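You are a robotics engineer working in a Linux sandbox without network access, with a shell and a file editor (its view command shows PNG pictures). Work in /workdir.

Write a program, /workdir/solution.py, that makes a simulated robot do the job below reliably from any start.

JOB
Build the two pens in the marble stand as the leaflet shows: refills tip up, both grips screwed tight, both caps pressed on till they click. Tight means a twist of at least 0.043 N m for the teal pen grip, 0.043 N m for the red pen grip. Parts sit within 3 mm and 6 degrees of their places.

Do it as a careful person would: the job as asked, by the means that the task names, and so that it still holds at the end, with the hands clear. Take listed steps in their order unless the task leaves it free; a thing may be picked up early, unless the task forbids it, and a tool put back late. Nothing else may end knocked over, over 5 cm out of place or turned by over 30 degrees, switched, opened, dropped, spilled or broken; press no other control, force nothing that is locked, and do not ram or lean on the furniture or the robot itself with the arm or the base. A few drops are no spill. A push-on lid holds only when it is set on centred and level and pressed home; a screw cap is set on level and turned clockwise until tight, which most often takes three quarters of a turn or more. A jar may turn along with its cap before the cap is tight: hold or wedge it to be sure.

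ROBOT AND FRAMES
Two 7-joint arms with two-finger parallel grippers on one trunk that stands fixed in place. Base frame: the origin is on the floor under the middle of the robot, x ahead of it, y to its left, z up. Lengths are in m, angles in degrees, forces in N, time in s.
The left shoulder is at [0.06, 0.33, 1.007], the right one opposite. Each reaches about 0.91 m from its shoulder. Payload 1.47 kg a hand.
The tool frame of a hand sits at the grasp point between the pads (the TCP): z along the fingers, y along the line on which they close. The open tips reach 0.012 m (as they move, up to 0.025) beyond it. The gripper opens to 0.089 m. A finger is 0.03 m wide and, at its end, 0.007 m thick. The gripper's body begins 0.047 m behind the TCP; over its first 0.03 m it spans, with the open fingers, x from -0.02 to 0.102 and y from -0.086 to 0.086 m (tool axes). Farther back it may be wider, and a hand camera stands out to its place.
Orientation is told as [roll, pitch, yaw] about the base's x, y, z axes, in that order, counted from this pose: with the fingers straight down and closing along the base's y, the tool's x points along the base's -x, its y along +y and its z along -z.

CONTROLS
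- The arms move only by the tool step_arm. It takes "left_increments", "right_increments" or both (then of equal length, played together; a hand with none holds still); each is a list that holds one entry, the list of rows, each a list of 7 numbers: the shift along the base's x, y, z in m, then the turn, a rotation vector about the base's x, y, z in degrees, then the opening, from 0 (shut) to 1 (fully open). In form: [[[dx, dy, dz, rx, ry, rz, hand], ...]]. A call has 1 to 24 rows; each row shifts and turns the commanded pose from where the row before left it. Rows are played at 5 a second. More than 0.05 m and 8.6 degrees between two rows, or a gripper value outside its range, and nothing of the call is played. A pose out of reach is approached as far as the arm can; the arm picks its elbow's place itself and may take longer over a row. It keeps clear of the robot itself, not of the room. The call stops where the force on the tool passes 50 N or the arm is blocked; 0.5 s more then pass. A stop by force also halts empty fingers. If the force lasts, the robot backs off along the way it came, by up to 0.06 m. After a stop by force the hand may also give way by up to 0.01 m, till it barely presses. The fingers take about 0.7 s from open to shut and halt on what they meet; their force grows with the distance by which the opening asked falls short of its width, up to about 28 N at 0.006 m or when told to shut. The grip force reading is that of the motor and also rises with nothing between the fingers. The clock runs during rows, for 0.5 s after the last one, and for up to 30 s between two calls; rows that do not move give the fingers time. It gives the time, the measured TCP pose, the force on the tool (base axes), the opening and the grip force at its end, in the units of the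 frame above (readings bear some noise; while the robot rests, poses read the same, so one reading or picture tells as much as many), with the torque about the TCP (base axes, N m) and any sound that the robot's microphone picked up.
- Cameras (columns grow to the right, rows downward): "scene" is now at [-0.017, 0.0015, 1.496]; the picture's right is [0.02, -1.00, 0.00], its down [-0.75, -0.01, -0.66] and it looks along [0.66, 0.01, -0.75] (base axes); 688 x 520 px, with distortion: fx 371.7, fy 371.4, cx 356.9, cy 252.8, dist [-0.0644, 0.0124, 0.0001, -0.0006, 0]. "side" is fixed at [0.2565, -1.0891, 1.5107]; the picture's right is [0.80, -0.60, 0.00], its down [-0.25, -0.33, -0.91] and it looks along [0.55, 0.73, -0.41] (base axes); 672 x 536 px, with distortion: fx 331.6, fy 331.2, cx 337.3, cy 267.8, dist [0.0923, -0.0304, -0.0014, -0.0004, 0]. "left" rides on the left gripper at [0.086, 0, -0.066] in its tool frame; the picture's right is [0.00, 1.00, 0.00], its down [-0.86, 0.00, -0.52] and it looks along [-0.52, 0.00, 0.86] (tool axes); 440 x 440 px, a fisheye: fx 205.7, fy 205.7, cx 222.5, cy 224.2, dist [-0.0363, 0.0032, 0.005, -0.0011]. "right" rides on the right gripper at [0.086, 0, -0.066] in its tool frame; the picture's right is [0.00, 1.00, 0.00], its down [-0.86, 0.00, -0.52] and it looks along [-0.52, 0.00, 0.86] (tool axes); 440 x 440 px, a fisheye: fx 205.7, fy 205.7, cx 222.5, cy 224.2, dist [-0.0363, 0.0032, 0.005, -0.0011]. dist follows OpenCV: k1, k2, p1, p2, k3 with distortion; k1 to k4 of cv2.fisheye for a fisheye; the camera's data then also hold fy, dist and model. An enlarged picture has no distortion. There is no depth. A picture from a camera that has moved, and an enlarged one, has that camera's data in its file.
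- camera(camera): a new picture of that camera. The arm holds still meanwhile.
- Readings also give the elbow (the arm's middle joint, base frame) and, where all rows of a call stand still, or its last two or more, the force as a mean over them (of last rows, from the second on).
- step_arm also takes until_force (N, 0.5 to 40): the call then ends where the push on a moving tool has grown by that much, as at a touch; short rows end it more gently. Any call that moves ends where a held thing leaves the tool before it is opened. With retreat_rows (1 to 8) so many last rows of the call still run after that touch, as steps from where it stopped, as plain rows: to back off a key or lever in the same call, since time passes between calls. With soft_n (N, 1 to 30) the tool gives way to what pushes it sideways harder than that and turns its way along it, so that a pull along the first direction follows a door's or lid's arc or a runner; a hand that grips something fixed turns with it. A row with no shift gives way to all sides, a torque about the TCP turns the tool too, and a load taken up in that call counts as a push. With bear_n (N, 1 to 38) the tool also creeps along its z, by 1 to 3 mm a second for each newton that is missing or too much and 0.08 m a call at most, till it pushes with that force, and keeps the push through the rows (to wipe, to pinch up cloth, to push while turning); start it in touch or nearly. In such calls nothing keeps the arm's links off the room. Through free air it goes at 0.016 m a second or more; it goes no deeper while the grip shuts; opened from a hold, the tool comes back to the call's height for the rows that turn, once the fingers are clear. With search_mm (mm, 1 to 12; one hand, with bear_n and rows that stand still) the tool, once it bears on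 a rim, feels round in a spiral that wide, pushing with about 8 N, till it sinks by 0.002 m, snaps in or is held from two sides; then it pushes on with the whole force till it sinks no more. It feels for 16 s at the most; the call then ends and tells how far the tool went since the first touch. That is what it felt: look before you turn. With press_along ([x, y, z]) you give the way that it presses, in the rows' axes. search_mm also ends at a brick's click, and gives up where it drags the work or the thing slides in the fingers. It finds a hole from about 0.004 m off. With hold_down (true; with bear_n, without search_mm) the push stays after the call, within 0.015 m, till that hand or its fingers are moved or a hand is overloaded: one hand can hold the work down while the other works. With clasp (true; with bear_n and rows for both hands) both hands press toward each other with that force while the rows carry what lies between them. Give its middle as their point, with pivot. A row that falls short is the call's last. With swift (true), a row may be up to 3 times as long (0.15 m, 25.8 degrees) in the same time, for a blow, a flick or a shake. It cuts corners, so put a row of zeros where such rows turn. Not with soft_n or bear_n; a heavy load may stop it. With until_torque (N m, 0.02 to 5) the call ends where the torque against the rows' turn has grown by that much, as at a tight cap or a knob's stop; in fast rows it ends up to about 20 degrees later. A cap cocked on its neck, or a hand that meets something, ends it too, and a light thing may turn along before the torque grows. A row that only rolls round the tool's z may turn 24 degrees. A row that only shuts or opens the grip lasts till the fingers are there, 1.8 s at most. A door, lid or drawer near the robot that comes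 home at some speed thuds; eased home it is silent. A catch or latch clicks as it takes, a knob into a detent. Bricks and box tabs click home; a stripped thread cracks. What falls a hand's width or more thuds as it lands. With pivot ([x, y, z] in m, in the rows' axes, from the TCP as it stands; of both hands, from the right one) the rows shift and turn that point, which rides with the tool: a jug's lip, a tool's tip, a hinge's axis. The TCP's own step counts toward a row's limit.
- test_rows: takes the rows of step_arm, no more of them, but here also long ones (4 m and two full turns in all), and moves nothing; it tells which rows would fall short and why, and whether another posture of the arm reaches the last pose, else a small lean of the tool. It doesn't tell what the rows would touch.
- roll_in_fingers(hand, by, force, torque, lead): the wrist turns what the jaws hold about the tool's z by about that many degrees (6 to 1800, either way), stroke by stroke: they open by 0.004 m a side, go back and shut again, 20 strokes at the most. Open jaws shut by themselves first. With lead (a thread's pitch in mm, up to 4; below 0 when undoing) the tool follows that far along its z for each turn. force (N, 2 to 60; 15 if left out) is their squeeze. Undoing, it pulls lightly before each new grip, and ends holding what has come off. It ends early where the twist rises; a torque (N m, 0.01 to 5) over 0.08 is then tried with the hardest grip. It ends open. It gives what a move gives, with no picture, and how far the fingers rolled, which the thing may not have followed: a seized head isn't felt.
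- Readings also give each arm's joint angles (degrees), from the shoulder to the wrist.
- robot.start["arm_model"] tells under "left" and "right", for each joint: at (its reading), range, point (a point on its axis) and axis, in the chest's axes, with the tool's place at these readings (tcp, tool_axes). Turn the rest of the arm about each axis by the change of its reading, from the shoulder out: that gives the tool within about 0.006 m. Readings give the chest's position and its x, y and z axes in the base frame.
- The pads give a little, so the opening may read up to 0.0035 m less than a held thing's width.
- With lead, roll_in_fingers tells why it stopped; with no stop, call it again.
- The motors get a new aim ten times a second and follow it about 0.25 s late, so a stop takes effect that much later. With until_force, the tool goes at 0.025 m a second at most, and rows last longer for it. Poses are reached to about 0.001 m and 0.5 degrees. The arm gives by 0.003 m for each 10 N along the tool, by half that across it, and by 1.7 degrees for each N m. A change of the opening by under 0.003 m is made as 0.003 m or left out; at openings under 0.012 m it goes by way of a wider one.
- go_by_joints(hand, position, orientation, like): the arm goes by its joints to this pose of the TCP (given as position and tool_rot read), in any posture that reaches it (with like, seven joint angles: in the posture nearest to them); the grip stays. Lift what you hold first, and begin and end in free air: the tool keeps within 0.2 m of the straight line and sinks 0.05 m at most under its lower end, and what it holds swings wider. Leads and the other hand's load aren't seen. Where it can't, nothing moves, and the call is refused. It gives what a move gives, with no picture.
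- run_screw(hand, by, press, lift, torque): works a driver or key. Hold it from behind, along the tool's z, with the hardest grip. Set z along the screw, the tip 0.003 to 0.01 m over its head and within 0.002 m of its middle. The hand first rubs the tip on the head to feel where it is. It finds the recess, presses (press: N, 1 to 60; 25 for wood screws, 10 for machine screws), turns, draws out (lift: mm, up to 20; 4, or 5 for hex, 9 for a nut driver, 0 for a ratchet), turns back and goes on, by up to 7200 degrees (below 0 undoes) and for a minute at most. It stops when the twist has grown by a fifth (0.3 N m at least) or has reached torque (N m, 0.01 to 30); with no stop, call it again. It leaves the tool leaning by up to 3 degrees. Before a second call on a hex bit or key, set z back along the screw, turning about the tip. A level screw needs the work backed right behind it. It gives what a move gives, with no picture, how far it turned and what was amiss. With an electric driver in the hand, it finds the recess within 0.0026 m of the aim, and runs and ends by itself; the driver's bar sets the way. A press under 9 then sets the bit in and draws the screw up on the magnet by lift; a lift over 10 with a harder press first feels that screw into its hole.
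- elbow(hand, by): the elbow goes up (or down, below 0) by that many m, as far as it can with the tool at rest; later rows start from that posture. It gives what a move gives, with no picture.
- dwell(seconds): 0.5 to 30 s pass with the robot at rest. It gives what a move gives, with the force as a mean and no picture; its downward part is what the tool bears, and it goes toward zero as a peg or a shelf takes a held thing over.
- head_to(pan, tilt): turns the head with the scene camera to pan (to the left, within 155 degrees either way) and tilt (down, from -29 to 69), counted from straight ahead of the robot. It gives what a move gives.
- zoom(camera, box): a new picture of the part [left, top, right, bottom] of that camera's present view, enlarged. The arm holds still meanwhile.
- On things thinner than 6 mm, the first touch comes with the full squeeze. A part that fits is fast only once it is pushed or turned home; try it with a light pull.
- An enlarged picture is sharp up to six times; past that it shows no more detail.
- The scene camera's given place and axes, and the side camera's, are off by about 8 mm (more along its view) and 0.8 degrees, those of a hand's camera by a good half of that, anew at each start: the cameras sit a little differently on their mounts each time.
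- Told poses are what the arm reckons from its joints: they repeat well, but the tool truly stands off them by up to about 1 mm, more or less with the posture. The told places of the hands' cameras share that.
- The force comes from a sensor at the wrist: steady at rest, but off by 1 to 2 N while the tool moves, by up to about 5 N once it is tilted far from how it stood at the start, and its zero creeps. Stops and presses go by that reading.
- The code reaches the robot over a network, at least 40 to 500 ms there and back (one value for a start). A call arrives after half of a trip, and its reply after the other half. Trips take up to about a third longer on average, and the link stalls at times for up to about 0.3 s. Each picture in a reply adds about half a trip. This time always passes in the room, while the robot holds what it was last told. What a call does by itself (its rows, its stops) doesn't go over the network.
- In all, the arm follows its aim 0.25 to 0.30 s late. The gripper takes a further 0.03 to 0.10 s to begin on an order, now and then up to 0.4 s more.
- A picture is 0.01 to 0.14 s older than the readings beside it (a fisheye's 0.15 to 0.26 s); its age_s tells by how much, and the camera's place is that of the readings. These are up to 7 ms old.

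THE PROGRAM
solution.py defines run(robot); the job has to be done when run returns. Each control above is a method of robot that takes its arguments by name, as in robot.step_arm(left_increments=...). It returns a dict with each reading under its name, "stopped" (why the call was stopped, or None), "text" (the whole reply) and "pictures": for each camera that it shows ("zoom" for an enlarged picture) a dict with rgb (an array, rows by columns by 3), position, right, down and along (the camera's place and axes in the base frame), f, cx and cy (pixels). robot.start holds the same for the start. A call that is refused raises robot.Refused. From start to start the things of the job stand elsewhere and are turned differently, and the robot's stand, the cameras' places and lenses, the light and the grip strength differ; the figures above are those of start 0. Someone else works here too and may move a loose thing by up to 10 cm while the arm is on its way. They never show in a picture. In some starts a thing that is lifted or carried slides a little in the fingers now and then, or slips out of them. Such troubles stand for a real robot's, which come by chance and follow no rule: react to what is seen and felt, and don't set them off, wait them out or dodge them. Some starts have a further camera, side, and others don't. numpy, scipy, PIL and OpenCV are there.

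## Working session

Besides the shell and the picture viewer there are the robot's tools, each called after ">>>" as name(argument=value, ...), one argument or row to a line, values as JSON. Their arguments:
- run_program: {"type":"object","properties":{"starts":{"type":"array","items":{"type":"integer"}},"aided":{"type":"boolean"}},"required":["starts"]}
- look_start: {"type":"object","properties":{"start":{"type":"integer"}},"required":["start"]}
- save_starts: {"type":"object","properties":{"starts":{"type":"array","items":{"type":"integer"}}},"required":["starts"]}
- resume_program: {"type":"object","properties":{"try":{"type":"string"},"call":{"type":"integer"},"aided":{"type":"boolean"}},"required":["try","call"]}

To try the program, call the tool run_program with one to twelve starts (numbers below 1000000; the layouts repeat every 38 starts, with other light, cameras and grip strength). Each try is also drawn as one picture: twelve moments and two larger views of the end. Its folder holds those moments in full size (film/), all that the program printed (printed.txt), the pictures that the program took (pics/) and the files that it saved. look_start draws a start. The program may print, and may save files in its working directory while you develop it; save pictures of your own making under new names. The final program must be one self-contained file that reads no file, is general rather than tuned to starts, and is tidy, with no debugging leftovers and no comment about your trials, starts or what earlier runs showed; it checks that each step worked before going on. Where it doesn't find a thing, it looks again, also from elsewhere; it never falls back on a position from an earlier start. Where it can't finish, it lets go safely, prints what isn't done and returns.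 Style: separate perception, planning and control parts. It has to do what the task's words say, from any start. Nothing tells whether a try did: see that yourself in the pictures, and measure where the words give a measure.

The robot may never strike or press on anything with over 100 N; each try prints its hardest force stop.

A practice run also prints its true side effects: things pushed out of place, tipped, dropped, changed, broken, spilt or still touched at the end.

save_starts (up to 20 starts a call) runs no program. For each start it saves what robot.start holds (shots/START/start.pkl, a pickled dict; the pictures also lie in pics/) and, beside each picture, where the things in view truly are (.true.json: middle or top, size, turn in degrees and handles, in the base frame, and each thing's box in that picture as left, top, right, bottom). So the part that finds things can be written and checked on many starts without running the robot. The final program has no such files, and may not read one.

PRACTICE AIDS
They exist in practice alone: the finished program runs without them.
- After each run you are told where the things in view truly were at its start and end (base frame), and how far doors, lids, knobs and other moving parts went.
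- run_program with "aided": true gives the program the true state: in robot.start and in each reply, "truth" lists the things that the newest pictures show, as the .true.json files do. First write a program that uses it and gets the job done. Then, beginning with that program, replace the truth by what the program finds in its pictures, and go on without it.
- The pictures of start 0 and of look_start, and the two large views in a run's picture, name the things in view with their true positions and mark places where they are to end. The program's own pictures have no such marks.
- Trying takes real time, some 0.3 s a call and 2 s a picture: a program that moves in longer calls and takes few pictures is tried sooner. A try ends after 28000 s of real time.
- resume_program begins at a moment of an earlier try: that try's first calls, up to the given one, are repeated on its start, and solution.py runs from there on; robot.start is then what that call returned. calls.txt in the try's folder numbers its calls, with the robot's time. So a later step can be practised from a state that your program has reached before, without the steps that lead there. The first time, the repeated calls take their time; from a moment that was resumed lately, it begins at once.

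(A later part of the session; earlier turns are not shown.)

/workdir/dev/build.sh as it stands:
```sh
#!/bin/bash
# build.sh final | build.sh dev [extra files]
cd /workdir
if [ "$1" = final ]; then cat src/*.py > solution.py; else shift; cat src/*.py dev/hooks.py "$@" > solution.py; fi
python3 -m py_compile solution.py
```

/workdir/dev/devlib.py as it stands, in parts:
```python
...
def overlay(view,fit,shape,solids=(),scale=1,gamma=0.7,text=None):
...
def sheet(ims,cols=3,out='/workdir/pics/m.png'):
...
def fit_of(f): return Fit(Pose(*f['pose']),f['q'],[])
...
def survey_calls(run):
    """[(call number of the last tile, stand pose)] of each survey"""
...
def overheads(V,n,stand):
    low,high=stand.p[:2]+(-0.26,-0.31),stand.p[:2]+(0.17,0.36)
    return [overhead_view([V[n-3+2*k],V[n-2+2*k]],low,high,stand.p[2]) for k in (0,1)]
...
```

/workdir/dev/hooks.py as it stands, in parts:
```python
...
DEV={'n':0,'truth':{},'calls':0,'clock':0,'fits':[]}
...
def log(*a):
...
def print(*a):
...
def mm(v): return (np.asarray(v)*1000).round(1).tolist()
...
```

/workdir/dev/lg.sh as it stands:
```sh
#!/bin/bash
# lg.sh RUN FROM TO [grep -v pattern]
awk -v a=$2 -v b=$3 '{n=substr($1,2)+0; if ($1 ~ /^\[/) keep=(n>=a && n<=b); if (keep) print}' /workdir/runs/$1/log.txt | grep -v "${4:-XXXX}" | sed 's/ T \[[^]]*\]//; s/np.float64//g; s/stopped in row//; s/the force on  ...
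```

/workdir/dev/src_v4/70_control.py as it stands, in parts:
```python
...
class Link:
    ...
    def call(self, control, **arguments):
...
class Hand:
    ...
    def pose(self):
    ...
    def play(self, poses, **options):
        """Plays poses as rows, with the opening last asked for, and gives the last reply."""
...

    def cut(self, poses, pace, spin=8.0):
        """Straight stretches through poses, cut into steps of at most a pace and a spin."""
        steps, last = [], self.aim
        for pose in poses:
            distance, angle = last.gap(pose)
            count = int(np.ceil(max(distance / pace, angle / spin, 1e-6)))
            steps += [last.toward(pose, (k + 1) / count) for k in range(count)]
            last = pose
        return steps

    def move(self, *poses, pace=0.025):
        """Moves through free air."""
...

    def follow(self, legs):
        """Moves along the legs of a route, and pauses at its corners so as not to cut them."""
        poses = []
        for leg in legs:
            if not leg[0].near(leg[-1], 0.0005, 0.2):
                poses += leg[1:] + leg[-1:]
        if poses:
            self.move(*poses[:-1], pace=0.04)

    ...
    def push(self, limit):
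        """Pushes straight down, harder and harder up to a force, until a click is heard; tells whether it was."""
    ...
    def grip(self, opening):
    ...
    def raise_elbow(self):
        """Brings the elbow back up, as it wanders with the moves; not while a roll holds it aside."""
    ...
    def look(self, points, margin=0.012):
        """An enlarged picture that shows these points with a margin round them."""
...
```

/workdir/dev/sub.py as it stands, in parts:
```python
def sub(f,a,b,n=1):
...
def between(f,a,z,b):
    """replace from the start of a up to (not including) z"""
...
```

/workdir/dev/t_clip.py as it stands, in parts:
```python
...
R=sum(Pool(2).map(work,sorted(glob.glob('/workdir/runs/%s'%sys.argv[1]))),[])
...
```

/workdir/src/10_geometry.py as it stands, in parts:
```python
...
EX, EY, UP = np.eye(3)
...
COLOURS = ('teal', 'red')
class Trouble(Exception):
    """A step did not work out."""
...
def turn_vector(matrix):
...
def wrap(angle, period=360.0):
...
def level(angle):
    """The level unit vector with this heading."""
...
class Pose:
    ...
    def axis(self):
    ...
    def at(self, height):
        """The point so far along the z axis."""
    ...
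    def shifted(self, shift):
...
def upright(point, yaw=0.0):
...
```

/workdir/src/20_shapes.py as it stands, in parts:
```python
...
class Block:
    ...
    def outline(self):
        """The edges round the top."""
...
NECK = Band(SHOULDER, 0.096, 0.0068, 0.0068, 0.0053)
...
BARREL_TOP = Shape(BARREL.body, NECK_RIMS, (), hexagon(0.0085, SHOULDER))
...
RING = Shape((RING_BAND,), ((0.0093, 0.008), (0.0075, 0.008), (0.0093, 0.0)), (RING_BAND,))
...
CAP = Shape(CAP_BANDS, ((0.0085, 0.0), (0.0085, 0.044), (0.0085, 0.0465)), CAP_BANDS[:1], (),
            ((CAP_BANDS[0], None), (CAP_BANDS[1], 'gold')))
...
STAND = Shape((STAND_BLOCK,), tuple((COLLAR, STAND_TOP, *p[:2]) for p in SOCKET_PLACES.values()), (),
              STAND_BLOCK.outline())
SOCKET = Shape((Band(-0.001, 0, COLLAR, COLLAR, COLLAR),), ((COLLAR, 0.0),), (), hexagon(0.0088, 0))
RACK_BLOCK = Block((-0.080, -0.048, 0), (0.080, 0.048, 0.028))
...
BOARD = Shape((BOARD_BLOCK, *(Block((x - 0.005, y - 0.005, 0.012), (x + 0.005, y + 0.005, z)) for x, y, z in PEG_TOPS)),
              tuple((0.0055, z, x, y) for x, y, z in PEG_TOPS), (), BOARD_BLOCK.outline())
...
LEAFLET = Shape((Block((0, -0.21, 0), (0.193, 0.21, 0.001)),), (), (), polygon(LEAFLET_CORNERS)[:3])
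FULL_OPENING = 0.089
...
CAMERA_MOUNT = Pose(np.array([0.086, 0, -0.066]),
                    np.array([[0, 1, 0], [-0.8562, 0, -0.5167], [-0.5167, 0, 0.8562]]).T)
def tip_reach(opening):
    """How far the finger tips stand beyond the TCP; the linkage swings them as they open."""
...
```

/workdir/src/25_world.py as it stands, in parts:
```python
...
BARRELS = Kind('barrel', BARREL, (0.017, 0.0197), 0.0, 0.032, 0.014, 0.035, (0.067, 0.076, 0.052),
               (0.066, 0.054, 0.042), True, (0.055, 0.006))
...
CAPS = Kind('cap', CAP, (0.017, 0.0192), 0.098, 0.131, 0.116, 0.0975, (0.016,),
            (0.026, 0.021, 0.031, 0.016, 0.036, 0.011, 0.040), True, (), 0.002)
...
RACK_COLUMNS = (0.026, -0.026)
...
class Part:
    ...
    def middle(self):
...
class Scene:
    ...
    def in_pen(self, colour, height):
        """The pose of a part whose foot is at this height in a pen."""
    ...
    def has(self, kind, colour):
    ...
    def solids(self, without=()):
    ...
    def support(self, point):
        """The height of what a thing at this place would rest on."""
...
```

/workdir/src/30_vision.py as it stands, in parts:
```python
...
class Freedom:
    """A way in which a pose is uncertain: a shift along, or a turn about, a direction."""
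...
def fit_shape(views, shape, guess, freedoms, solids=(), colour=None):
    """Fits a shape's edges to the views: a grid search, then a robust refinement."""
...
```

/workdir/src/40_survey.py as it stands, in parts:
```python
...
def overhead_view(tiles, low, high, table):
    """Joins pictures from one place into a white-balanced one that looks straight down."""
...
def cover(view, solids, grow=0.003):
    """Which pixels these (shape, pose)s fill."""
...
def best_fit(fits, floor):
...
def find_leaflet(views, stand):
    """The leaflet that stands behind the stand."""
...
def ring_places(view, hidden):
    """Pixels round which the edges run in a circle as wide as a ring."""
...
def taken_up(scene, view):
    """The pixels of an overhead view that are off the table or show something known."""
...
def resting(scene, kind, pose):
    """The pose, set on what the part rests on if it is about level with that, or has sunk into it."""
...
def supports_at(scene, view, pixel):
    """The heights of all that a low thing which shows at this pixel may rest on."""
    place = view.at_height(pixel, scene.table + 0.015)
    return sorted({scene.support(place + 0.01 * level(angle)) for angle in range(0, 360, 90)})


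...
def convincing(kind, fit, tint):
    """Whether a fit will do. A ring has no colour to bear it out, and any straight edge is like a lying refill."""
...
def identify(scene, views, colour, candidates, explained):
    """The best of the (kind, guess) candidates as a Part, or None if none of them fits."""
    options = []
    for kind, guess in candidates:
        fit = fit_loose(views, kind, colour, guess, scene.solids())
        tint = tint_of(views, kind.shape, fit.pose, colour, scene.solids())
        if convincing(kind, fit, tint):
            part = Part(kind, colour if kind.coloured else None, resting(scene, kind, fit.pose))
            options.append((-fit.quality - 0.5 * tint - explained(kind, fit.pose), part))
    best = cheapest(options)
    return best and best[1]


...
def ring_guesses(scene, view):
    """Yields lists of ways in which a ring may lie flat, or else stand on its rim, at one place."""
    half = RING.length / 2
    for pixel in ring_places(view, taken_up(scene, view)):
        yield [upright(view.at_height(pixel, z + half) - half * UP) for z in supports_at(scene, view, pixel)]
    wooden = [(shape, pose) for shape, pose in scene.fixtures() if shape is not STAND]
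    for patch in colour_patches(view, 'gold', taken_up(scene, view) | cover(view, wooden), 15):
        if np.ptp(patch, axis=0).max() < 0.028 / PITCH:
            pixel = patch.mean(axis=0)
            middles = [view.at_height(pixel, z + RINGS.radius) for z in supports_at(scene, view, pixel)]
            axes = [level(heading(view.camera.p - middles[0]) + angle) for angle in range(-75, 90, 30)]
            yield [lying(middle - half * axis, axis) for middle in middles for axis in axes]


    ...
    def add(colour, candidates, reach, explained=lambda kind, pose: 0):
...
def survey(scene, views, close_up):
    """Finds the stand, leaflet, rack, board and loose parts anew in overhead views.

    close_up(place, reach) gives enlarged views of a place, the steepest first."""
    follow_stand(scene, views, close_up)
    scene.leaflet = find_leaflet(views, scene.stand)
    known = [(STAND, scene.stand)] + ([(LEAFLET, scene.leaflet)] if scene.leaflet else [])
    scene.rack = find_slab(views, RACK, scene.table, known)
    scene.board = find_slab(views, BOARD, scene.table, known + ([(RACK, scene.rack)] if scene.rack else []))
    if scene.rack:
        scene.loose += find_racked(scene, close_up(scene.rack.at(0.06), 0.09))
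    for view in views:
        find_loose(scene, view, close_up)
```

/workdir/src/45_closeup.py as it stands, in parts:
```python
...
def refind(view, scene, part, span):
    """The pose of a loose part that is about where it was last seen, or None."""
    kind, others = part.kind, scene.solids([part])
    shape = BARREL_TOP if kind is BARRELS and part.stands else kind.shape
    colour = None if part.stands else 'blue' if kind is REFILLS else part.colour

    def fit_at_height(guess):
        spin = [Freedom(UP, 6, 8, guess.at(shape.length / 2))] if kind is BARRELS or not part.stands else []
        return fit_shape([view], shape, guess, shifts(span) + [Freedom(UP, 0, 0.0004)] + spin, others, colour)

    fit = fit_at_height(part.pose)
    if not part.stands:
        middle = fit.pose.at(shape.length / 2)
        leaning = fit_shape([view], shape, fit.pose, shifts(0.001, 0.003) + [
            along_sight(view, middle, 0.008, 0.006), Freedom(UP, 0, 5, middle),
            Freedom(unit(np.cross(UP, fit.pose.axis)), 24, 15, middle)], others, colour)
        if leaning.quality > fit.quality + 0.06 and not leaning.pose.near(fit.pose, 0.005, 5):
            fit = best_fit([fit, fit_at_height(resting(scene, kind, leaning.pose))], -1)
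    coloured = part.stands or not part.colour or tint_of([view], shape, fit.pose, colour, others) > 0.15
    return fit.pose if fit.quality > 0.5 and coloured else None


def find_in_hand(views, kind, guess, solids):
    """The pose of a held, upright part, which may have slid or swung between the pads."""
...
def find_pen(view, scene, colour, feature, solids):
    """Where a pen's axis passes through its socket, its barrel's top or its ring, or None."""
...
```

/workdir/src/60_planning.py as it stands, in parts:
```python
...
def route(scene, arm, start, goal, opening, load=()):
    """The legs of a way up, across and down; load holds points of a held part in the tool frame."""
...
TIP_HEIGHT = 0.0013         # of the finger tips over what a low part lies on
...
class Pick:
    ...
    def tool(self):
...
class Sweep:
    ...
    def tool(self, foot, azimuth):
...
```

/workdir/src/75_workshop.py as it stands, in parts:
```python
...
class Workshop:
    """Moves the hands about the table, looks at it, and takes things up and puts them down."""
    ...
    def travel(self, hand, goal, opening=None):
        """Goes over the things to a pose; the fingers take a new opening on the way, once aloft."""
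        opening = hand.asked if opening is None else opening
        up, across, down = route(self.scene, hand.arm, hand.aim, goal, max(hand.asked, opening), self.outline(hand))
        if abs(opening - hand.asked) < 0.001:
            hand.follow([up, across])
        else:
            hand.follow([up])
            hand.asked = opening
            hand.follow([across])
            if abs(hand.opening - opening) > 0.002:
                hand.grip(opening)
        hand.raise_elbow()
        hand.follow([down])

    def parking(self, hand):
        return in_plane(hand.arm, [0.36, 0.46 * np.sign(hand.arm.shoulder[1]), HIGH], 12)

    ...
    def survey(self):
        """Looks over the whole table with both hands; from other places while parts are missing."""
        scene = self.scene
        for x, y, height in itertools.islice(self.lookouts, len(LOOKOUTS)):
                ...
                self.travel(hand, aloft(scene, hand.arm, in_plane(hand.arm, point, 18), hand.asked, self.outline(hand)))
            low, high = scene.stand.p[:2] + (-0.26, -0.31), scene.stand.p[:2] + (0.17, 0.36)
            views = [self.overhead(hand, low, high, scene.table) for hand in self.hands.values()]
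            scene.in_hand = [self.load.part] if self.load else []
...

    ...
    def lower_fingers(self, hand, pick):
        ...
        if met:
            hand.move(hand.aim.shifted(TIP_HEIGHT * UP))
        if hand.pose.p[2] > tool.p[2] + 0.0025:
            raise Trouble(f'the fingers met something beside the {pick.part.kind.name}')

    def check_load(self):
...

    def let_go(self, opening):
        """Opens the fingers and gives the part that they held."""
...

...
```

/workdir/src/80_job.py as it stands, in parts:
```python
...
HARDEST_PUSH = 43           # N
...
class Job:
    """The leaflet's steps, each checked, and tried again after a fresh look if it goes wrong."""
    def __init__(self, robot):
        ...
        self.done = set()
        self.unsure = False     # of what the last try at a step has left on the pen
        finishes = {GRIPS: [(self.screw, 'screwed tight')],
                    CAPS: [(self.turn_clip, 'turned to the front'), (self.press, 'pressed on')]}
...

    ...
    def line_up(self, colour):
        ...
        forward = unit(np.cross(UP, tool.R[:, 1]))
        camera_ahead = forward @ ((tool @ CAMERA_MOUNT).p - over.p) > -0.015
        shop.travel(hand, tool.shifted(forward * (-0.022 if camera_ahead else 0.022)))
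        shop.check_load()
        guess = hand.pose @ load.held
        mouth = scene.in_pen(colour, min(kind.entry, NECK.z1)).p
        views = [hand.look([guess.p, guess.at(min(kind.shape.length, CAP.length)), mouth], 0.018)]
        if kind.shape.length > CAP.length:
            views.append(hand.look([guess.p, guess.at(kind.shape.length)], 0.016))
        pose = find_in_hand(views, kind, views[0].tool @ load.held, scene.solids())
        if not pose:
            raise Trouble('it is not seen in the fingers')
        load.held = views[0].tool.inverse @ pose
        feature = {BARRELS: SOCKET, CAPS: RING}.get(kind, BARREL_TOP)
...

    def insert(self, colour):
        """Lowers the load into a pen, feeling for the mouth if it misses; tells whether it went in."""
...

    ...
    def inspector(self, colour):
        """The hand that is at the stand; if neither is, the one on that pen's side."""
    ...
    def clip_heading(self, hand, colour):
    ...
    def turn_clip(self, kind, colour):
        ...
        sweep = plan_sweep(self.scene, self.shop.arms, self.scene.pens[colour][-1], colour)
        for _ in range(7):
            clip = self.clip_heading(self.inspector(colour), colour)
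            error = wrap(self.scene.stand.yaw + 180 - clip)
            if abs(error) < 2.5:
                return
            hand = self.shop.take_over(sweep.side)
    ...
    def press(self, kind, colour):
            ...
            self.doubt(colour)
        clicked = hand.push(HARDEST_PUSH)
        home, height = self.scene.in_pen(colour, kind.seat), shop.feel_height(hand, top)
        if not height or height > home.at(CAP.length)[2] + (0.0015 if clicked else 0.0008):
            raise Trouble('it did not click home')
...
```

```bash
cd /workdir; for d in runs/02[678]_* runs/033_*; do grep "LEAFLET q" $d/log.txt | head -1 | sed 's/.* q\([0-9.]*\) .* d \[\([-0-9.]*\), \([-0-9.]*\).*yaw \([-0-9.]*\).*/\1 \2 \3 \4/'; done | sort -n -k2 | awk '{printf "%s|%d,%d,%d  ", $1,$2,$3,$4} END{print ""}'; cat > dev/a43.py <<'E'
exec(open('/workdir/dev/devlib.py').read())
V,F,S=survey_calls('033_start219'); n,stand=S[0]
ims=[]
for hi in (0.17,0.25):
    low,high=stand.p[:2]+(-0.26,-0.31),stand.p[:2]+(hi,0.36)
    O=[overhead_view([V[n-3+2*k],V[n-2+2*k]],low,high,stand.p[2]) for k in (0,1)]
    guess = stand @ upright([0.085, 0.02, 0])
    fit = fit_shape(O, LEAFLET, guess, [Freedom(stand.R[:, 0], 0.04, 0.06), Freedom(stand.R[:, 1], 0.1, 0.15),Freedom(UP, 12, 20, guess.p)], [(STAND, stand)])
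    print(fit.quality,fit.pose.p,fit.pose.yaw)
for o in O: o.rgb=np.clip(o.rgb,0,255); ims.append(overlay(o,fit,LEAFLET,[(STAND,stand)],gamma=1)[:300])
sheet(ims,2)
E
python3 dev/a43.py
```

```text
0.85|-22,-24,0  0.79|-17,-66,1  0.78|-15,-65,1  0.75|-13,57,0  0.67|-8,-12,2  0.86|-5,-49,-2  0.76|-4,75,-1  0.79|-3,-39,0  0.84|-2,31,4  0.79|-1,-47,5  0.84|-1,-47,5  0.80|-1,-46,4  0.79|5,76,-7  0.79|7,19,1  0.82|8,-39,-3  0.84|8,26,-6  0.80|8,-39,-3  0.80|12,20,7  0.76|12,7,-2  0.81|12,3,-1  0.84|13,21,7  0.71|13,4,-1  0.75|13,65,-8  0.85|13,-45,0  0.69|15,23,6  0.61|15,65,-8  0.84|15,18,-3  0.82|17,43,1  0.75|18,3,6  0.86|19,6,9  0.76|25,-18,1  0.78|29,54,8  0.90|29,4,-11  0.83|31,-15,-10  0.86|32,19,-3  0.82|34,0,-1  0.86|35,-21,-5  0.86|37,-23,3  0.64|38,-23,3  0.89|38,-46,13  0.94|38,-24,2  0.87|39,50,-3  0.50|39,-75,-10  0.83|40,6,0  0.78|42,4,0  0.92|46,7,-12  0.96|46,6,4  0.96|48,-16,12  
0.4954128440366973 [ 0.84508849 -0.12093916  0.74121712] -10.514295021248634
0.78125 [ 0.85331268 -0.06046899  0.74121712] -10.404002914096992
```

View /workdir/pics/m.png

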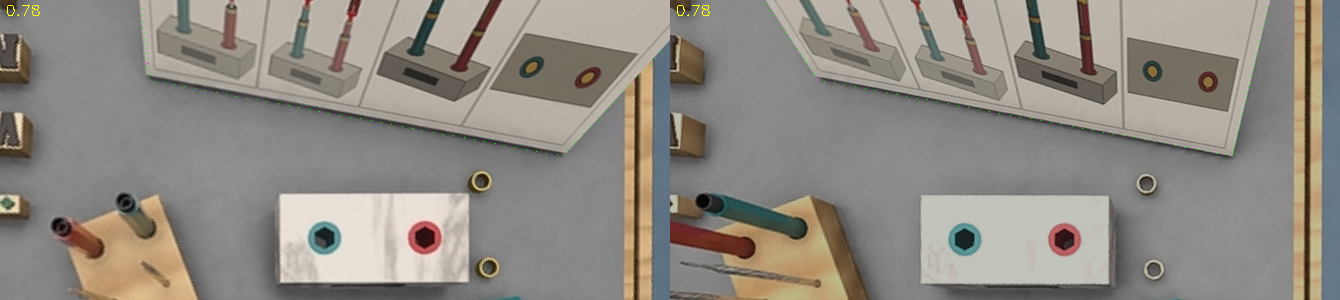

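```bash
cd /workdir; cp -r src dev/src_v5; cat > /tmp/e1.py <<'E'
exec(open('/workdir/dev/sub.py').read())
# press
sub('80','''        self.unsure = False     # of what the last try at a step has left on the pen
''','''        self.clicked = set()    # the caps that were heard to snap on
        self.unsure = False     # of what the last try at a step has left on the pen
''')
sub('80','''        clicked = hand.push(HARDEST_PUSH)
''','''        if hand.push(HARDEST_PUSH):
            self.clicked.add(part)
''')
sub('80','(0.0015 if clicked else 0.0008)','(0.004 if part in self.clicked else 0.001)')
sub('80','''        for _ in range(7):
            clip = self.clip_heading(self.inspector(colour), colour)
            error = wrap(self.scene.stand.yaw + 180 - clip)
            if abs(error) < 2.5:
''','''        for tolerance in np.geomspace(2.5, 4.5, 7):
            clip = self.clip_heading(self.inspector(colour), colour)
            error = wrap(self.scene.stand.yaw + 180 - clip)
            if abs(error) < tolerance:
''')
# line-up
between('80','        camera_ahead = forward','    def insert','''        camera_ahead = forward @ ((tool @ CAMERA_MOUNT).p - over.p) > -0.015
        offsets = (-0.022, -0.032) if camera_ahead else (0.022, 0.010) if tool.axis[2] < -0.15 else (0.010, 0.0)
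        feature = {BARRELS: SOCKET, CAPS: RING}.get(kind, BARREL_TOP)
        for offset in offsets:
            shop.travel(hand, tool.shifted(offset * forward))
            view = shop.measure_load(scene.in_pen(colour, min(kind.entry, NECK.z1)).p)
            floor = find_pen(view, scene, colour, feature, [(kind.shape, view.tool @ load.held)])
            if floor is not None:
                return Pose(floor, over.R)
        raise Trouble('the pen is not where it was')

''')
sub('75','''    def let_go(self, opening):''','''    def measure_load(self, mouth):
        """Sees how the load sits in the fingers; gives the view, which also shows a point below it."""
        self.check_load()
        load, length = self.load, self.load.part.kind.shape.length
        guess = load.hand.pose @ load.held
        views = [load.hand.look([guess.p, guess.at(min(length, CAP.length)), mouth], 0.018)]
        if length > CAP.length:
            views.append(load.hand.look([guess.p, guess.at(length)], 0.016))
        pose = find_in_hand(views, load.part.kind, views[0].tool @ load.held, self.scene.solids())
        if not pose:
            raise Trouble('it is not seen in the fingers')
        load.held = views[0].tool.inverse @ pose
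        return views[0]

    def let_go(self, opening):''')
# room for the tips as they close
sub('75','''            hand.move(hand.aim.shifted(TIP_HEIGHT * UP))
''','''            closing_drop = max(tip_reach(pick.width) - tip_reach(pick.opening), 0)
            hand.move(hand.aim.shifted((TIP_HEIGHT + closing_drop) * UP))
''')
# gentle carrying
sub('70','''    def cut(self, poses, pace, spin=8.0):
        """Straight stretches through poses, cut into steps of at most a pace and a spin."""
        steps, last = [], self.aim
''','''    def cut(self, poses, pace):
        """Straight stretches through poses, cut into steps of at most a pace, and turns to match."""
        steps, last, spin = [], self.aim, min(320 * pace, 8.0)
''')
sub('70','def follow(self, legs):','def follow(self, legs, pace=0.04):')
sub('70','self.move(*poses[:-1], pace=0.04)','self.move(*poses[:-1], pace=pace)')
between('75','        up, across, down = route','    def parking','''        load = self.outline(hand)
        up, across, down = route(self.scene, hand.arm, hand.aim, goal, max(hand.asked, opening), load)
        pace = 0.012 if load else 0.04
        if abs(opening - hand.asked) < 0.001:
            hand.follow([up, across], pace)
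        else:
            hand.follow([up])
            hand.asked = opening
            hand.follow([across])
            if abs(hand.opening - opening) > 0.002:
                hand.grip(opening)
        hand.raise_elbow()
        hand.follow([down], pace)

''')
# leaflet
sub('40','upright([0.085, 0.02, 0])','upright([0.10, 0.02, 0])')
sub('40','Freedom(stand.R[:, 0], 0.04, 0.06)','Freedom(stand.R[:, 0], 0.05, 0.07)')
sub('40','Freedom(UP, 12, 20, guess.p)], [(STAND, stand)])','Freedom(UP, 15, 25, guess.p)], [(STAND, stand)])')
sub('40','scene.leaflet = find_leaflet(views, scene.stand)','scene.leaflet = find_leaflet(views, scene.stand) or scene.leaflet')
sub('75','(0.17, 0.36)','(0.24, 0.36)')
# refind
sub('45','''            fit = best_fit([fit, fit_at_height(resting(scene, kind, leaning.pose))], -1)
''','''            fit = best_fit([fit, fit_at_height(resting(scene, kind, leaning.pose))], -1)
        fit = leaning if leaning.quality > max(fit.quality + 0.2, 0.7) else fit
''')
E
python3 /tmp/e1.py; cat dev/sub.py; cat dev/t_loose.py | head -40; cat dev/t_refind.py | head -30
```

```text
def sub(f,a,b,n=1):
    f=f if '/' in f else __import__('glob').glob('/workdir/src/%s*'%f)[0]
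    s=open(f).read(); assert s.count(a)>=1,(f,a); open(f,'w').write(s.replace(a,b) if n==0 else s.replace(a,b,n))
def between(f,a,z,b):
    """replace from the start of a up to (not including) z"""
    f=f if '/' in f else __import__('glob').glob('/workdir/src/%s*'%f)[0]
    s=open(f).read(); i=s.index(a); j=s.index(z,i+1) if z else len(s); open(f,'w').write(s[:i]+b+s[j:])
# all identify() groups of a shape, compared with the truth
exec(open('/workdir/dev/devlib.py').read())
from multiprocessing import Pool
NAME=sys.argv[2]; S=globals()[NAME]
def work(run):
    V,F=load_run(run); out=[]
    for i,a in enumerate(F[:-3]):
        b=F[i+1]
        if a['shape']==b['shape']==NAME and len(b['tags'])==2 and 'o' not in b['tags'] and abs(a['free'][0][1]-.006)<1e-9:
            vs=[V[t] for t in b['tags']]; pose=Pose(*b['pose']); q=[F[i+2]['q'],F[i+3]['q']]
            T=[np.array(t['centre']) for v in vs for t in (v.truth or []) if NAME.lower() in t['name'] and 'rack' not in t['name']]
            d=min([t-pose.at(S.length/2) for t in T],key=np.linalg.norm,default=np.ones(3))
            tint=tint_of(vs,S,pose,a['colour'],solids_of(a)); Q=.7*max(q)+.3*np.mean(q)
            ims=[]
            for v,f in zip(vs,F[i+2:i+4]):
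                im=overlay(v,fit_of(f),S,solids_of(a),text='%s %d %.2f'%(run[-3:],v.tag,f['q'])); ims.append(cv2.resize(im,(330,330)))
            out.append((run[-8:],b['tags'],(d*1000).round(1),q,Q,tint,pose.axis.round(2),ims))
    return out
R=sum(Pool(2).map(work,sorted(glob.glob('/workdir/runs/%s*'%sys.argv[1]))),[])
pickle.dump(R,open('/tmp/loose.pkl','wb'))
for k,r in enumerate(R):
    if r[4]>.4 and r[5]>.1 or np.linalg.norm(r[2])<20: print(k,r[0],r[1],'true-fit',r[2],np.round(r[3],2),'Q %.2f tint %.2f'%r[4:6],r[6])
# replays refind() of lying parts, and resting() of survey fits, against the truth
exec(open('/workdir/dev/devlib.py').read())
from multiprocessing import Pool
KIND={'CAP':CAPS,'REFILL':REFILLS,'GRIP':GRIPS,'BARREL':BARRELS,'RING':RINGS}
def scene_of(f):
    s=Scene()
    for n,p in f['solids']:
        if n in('STAND','RACK','BOARD'): setattr(s,n.lower(),Pose(*p))
        elif n in KIND: s.loose.append(Part(KIND[n],None,Pose(*p)))
    return s
def err(pose,kind,vs):
    m=pose.at(kind.shape.length/2)
    T=[t for v in vs for t in (v.truth or []) if kind.name in t['name'] and 'rack' not in t['name']]
    if not T: return None
    t=min(T,key=lambda t:np.linalg.norm(np.array(t['centre'])-m)); d=m-np.array(t['centre']); f=unit(pose.axis*[1,1,0])
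    return np.array([d@f*1000,d@np.cross(UP,f)*1000,d[2]*1000,np.degrees(np.arcsin(pose.axis[2]))-(90-t['tilt'])]).round(1),t['tilt']
def work(run):
    V,F=load_run(run); out=[]
    for i,f in enumerate(F):
        if f['shape'] not in KIND or 'o' in f['tags'] or abs(f['pose'][1][2,2])>.8: continue
        kind=KIND[f['shape']]
        if len(f['tags'])==1 and len(f['free'])==4 and abs(f['free'][3][1]-6)<1e-6:
            v=V[f['tags'][0]]; s=scene_of(f); part=Part(kind,f['colour'],Pose(*f['guess'])); s.loose.append(part)
            old=Pose(*f['pose']); g=F[i+1]
            if g['q']>f['q']+.06 and not Pose(*g['pose']).near(old,.005,5): old=Pose(*g['pose'])
            new=refind(v,s,part,f['free'][0][1])
            out.append(('refind',run[-8:],v.tag,kind.name,'q %.2f %.2f'%(f['q'],g['q']),err(old,kind,[v]),new and err(new,kind,[v])))
        elif len(f['tags'])==2 and len(f['free'])==5 and f['q']>.5:
            vs=[V[t] for t in f['tags']]; old=Pose(*f['pose']); e=err(old,kind,vs)
            if e and np.hypot(*e[0][:2])<6 and F[i+1]['q']+F[i+2]['q']>1.3: out.append(('survey',run[-8:],f['tags'][0],kind.name,'q %.2f'%f['q'],e,err(resting(scene_of(f),kind,old),kind,vs)))
```

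```bash
cd /workdir; W=140 dev/lg.sh 033_start260 50 75 '   \. \|RACK\|BARREL\|REFILL\|GRIP\|RING\|STAND\|SOCKET' | grep -v "calibrate\|feel\|plan_touch" | head -60 | awk 'length($0)>5' | grep -v "q0.[0-3]" | head -40
```

```text
[50 96] >> recover  
[57 104]   fit34 LEAFLET q0.84 [718.3,26.3,740.1] d [13.2,21.7,0.0] ax [0.0,0.0,57.3] yaw 7.6 ['o','o']
[57 104]   fit41 BOARD q0.46 [582.2,-221.4,740.1] d [-9.2,10.7,0.0] ax [0.0,0.0,57.3] yaw -86.5 ['o','o']
[57 104]   fit42 BOARD q0.79 [589.1,-213.9,740.1] d [-2.3,18.2,0.0] ax [0.0,0.0,57.3] yaw 4.0 ['o','o']
[61 104]   fit60 CAP q0.48 [517.4,-297.6,734.7] d [0.8,-3.5,-13.9] ax [37.4,43.4,0.5] yaw 51.9 [60,61]
[61 104]   fit61 CAP q0.48 [518.2,-296.7,734.7] d [0.8,0.9,0.0] ax [37.4,43.4,0.5] yaw 51.9 [60]
[61 104]   fit62 CAP q0.62 [518.7,-295.8,734.7] d [1.2,1.8,0.0] ax [37.4,43.4,0.5] yaw 51.9 [61]
[63 104]   fit67 CAP q0.68 [412.6,46.7,748.6] d [-1.8,-0.6,0.0] ax [44.8,-35.7,0.0] yaw 0.0 [62]
[63 104]   fit68 CAP q0.64 [412.8,47.1,750.2] d [0.2,0.4,1.5] ax [44.9,-35.6,-1.8] yaw 141.9 [62,63]
[63 104]   fit69 CAP q0.74 [412.7,47.1,750.2] d [-0.1,-0.1,0.0] ax [44.9,-35.6,-1.8] yaw 141.9 [62]
[63 104]   fit70 CAP q0.77 [410.8,48.9,750.2] d [-2.0,1.8,0.0] ax [44.9,-35.6,-1.8] yaw 141.9 [63]
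[63 104]   fit71 CAP q0.70 [447.0,19.3,748.6] d [-1.5,-0.1,0.0] ax [-44.8,35.8,0.0] yaw 0.0 [62]
[63 104]   fit72 CAP q0.82 [447.2,19.8,749.1] d [0.2,0.4,0.4] ax [-44.7,35.7,1.6] yaw 141.3 [62,63]
[63 104]   fit73 CAP q0.72 [447.1,19.7,749.1] d [-0.1,-0.1,0.0] ax [-44.7,35.7,1.6] yaw 141.3 [62]
[63 104]   fit74 CAP q0.84 [447.3,19.7,749.1] d [0.1,-0.0,0.0] ax [-44.7,35.7,1.6] yaw 141.3 [63]
[67 104] << survey 
      red barrel [571.7,173.7,794.1] ax [0. 0. 1.]
      teal barrel [545.6,128.7,794.1] ax [0. 0. 1.]
      None refill [524.1,201.3,809.1] ax [0. 0. 1.]
      None refill [498.0,156.3,809.1] ax [0. 0. 1.]
      teal grip [476.5,228.9,780.1] ax [0. 0. 1.]
      red grip [450.4,183.9,780.1] ax [0. 0. 1.]
      teal cap [533.1,-279.4,734.9] ax [0.65 0.76 0.01]
      red cap [428.4,34.7,748.6] ax [-0.78  0.62 -0.  ]
      None ring [494.4,-101.9,744.1] ax [0. 0. 1.]
      None ring [495.6,-53.8,744.1] ax [0. 0. 1.]
[67 104] >> fit barrel teal
[67 104] << plan_pick ('left','tilt',14,'held',[-24.4,0.0,91.9],'gap',0.007,'az',-30)
[67 104] >> approach left
[71 127] << refind ([543.7,128.2,794.2],[('teal pen barrel',[544.0,129.0,794.0],-120.0,0)])
[73 129] << refind ([543.5,128.6,794.3],[('teal pen barrel',[544.0,129.0,794.0],-120.0,0)])
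[73 129] << still_possible True
[73 129] >> take left
```

```bash
cd /workdir; sed -i 's/(0.17,0.36)/(0.24,0.36)/' dev/devlib.py; cat > dev/a44.py <<'E'
exec(open('/workdir/dev/devlib.py').read())
V,F,S=survey_calls('033_start260'); n,stand=S[0]
O=overheads(V,n,stand); f=[f for f in F if f['n']==42][0]; ims=[]
for o in O: o.rgb=np.clip(o.rgb,0,255); ims.append(overlay(o,fit_of(f),BOARD,[(STAND,stand)],gamma=1,scale=2)[400:900,900:])
f=[f for f in F if f['n']==60][0]
ims+=[overlay(V[k],fit_of(f),CAP) for k in (60,61)]
print([t for t in V[60].truth if 'board' in t['name']])
sheet(ims,4)
E
python3 dev/a44.py | cut -c1-300
```

```text
[{'name': 'peg board', 'centre': [0.587, -0.214, 0.752], 'size': [0.096, 0.11, 0.024], 'yaw': -86.0, 'tilt': 0, 'foot_top_z': [0.74, 0.764]}]
```

View /workdir/pics/m.png

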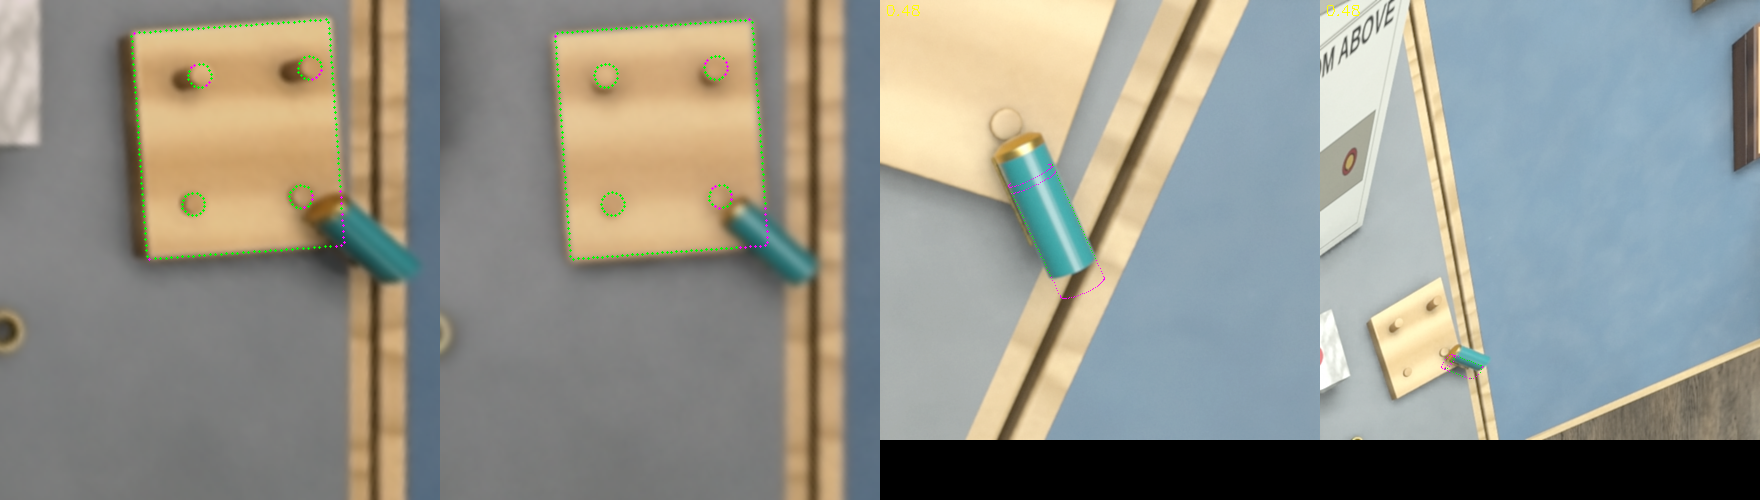

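```bash
cd /workdir; cat > /tmp/e2.py <<'E'
exec(open('/workdir/dev/sub.py').read())
sub('40','scene.support(place + 0.01 * level(angle)) for angle in range(0, 360, 90)','scene.support(place + reach * level(angle))\n                   for reach in (0.01, 0.022) for angle in range(0, 360, 45)')
sub('40','''        if convincing(kind, fit, tint):
            part = Part(kind, colour if kind.coloured else None, resting(scene, kind, fit.pose))
''','''        part = Part(kind, colour if kind.coloured else None, resting(scene, kind, fit.pose))
        if convincing(kind, fit, tint) and part.middle[2] > scene.table:
''')
sub('40','''    half = RING.length / 2
    for pixel in ring_places(view, taken_up(scene, view)):
''','''    half = RING.length / 2
    holes = [(RING, scene.rack @ upright([kind.slot[0], y, RACK_BLOCK.high[2] - half]))
             for kind in (BARRELS, GRIPS) for y in RACK_COLUMNS if scene.rack]
    for pixel in ring_places(view, taken_up(scene, view) | cover(view, holes, 0)):
''')
E
python3 /tmp/e2.py; cat > dev/inject.py <<'E'

# ---- practice only: let a part fall on the way, to exercise the recovery ----
INJECT=dict(kinds=('cap','cap'),stop=None)
_travel=Workshop.travel
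def _travel2(self,hand,goal,opening=None):
    load=self.load
    if load and 'rng' not in DEV:
        DEV['rng']=np.random.default_rng(int(abs(hand.correction.p).sum()*1e9)%100000); DEV['todo']=set()
        for k in INJECT['kinds']: DEV['todo'].add((k,1-min(n for q,n in DEV['todo'] if q==k) if any(q==k for q,n in DEV['todo']) else int(DEV['rng'].integers(2))))
    if load and load.hand is hand and DEV.get('lining'):
        key=(load.part.kind.name,sum(self.scene.has(load.part.kind,c) for c in COLOURS))
        if key in DEV['todo']:
            DEV['todo'].remove(key)
            up,across,down=route(self.scene,hand.arm,hand.aim,goal,hand.asked,self.outline(hand))
            way=hand.cut(up[1:]+across[1:]+down[1:],0.012); k=int(DEV['rng'].integers(2,len(way)-1))
            j=max(k-20,0)
            if j: hand.play(way[:j])
            line=[hand.aim]+way[j:k+3]
            rows=[[*map(float,b.p-a.p),*map(float,turn_vector(b.R@a.R.T)),0.0 if i<k-j else (load.width+0.008)/FULL_OPENING] for i,(a,b) in enumerate(zip(line[:-1],line[1:]))]
            hand.link.call('step_arm',**{hand.side+'_increments':[rows]}); hand.aim=line[-1]; hand.asked=load.width+0.008; hand.play([hand.aim]*3); hand.grip(0)
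            log('INJECTED',key[0],mm((way[k]@load.held).p),k,len(way))
            raise Trouble('injected drop')
    return _travel(self,hand,goal,opening)
Workshop.travel=_travel2
_line_up=Job.line_up
def _line_up2(self,colour):
    DEV['lining']=True
    try: return _line_up(self,colour)
    finally: DEV['lining']=False
Job.line_up=_line_up2
_init3=Job.__init__
def _init4(self,robot):
    _init3(self,robot)
    if INJECT['stop']: self.steps=self.steps[:[str(s) for s in self.steps].index(INJECT['stop'])]
Job.__init__=_init4
E
python3 dev/lint.py | head; dev/build.sh dev dev/inject.py
```

```text
undefined []
unused ['run']
long []
```

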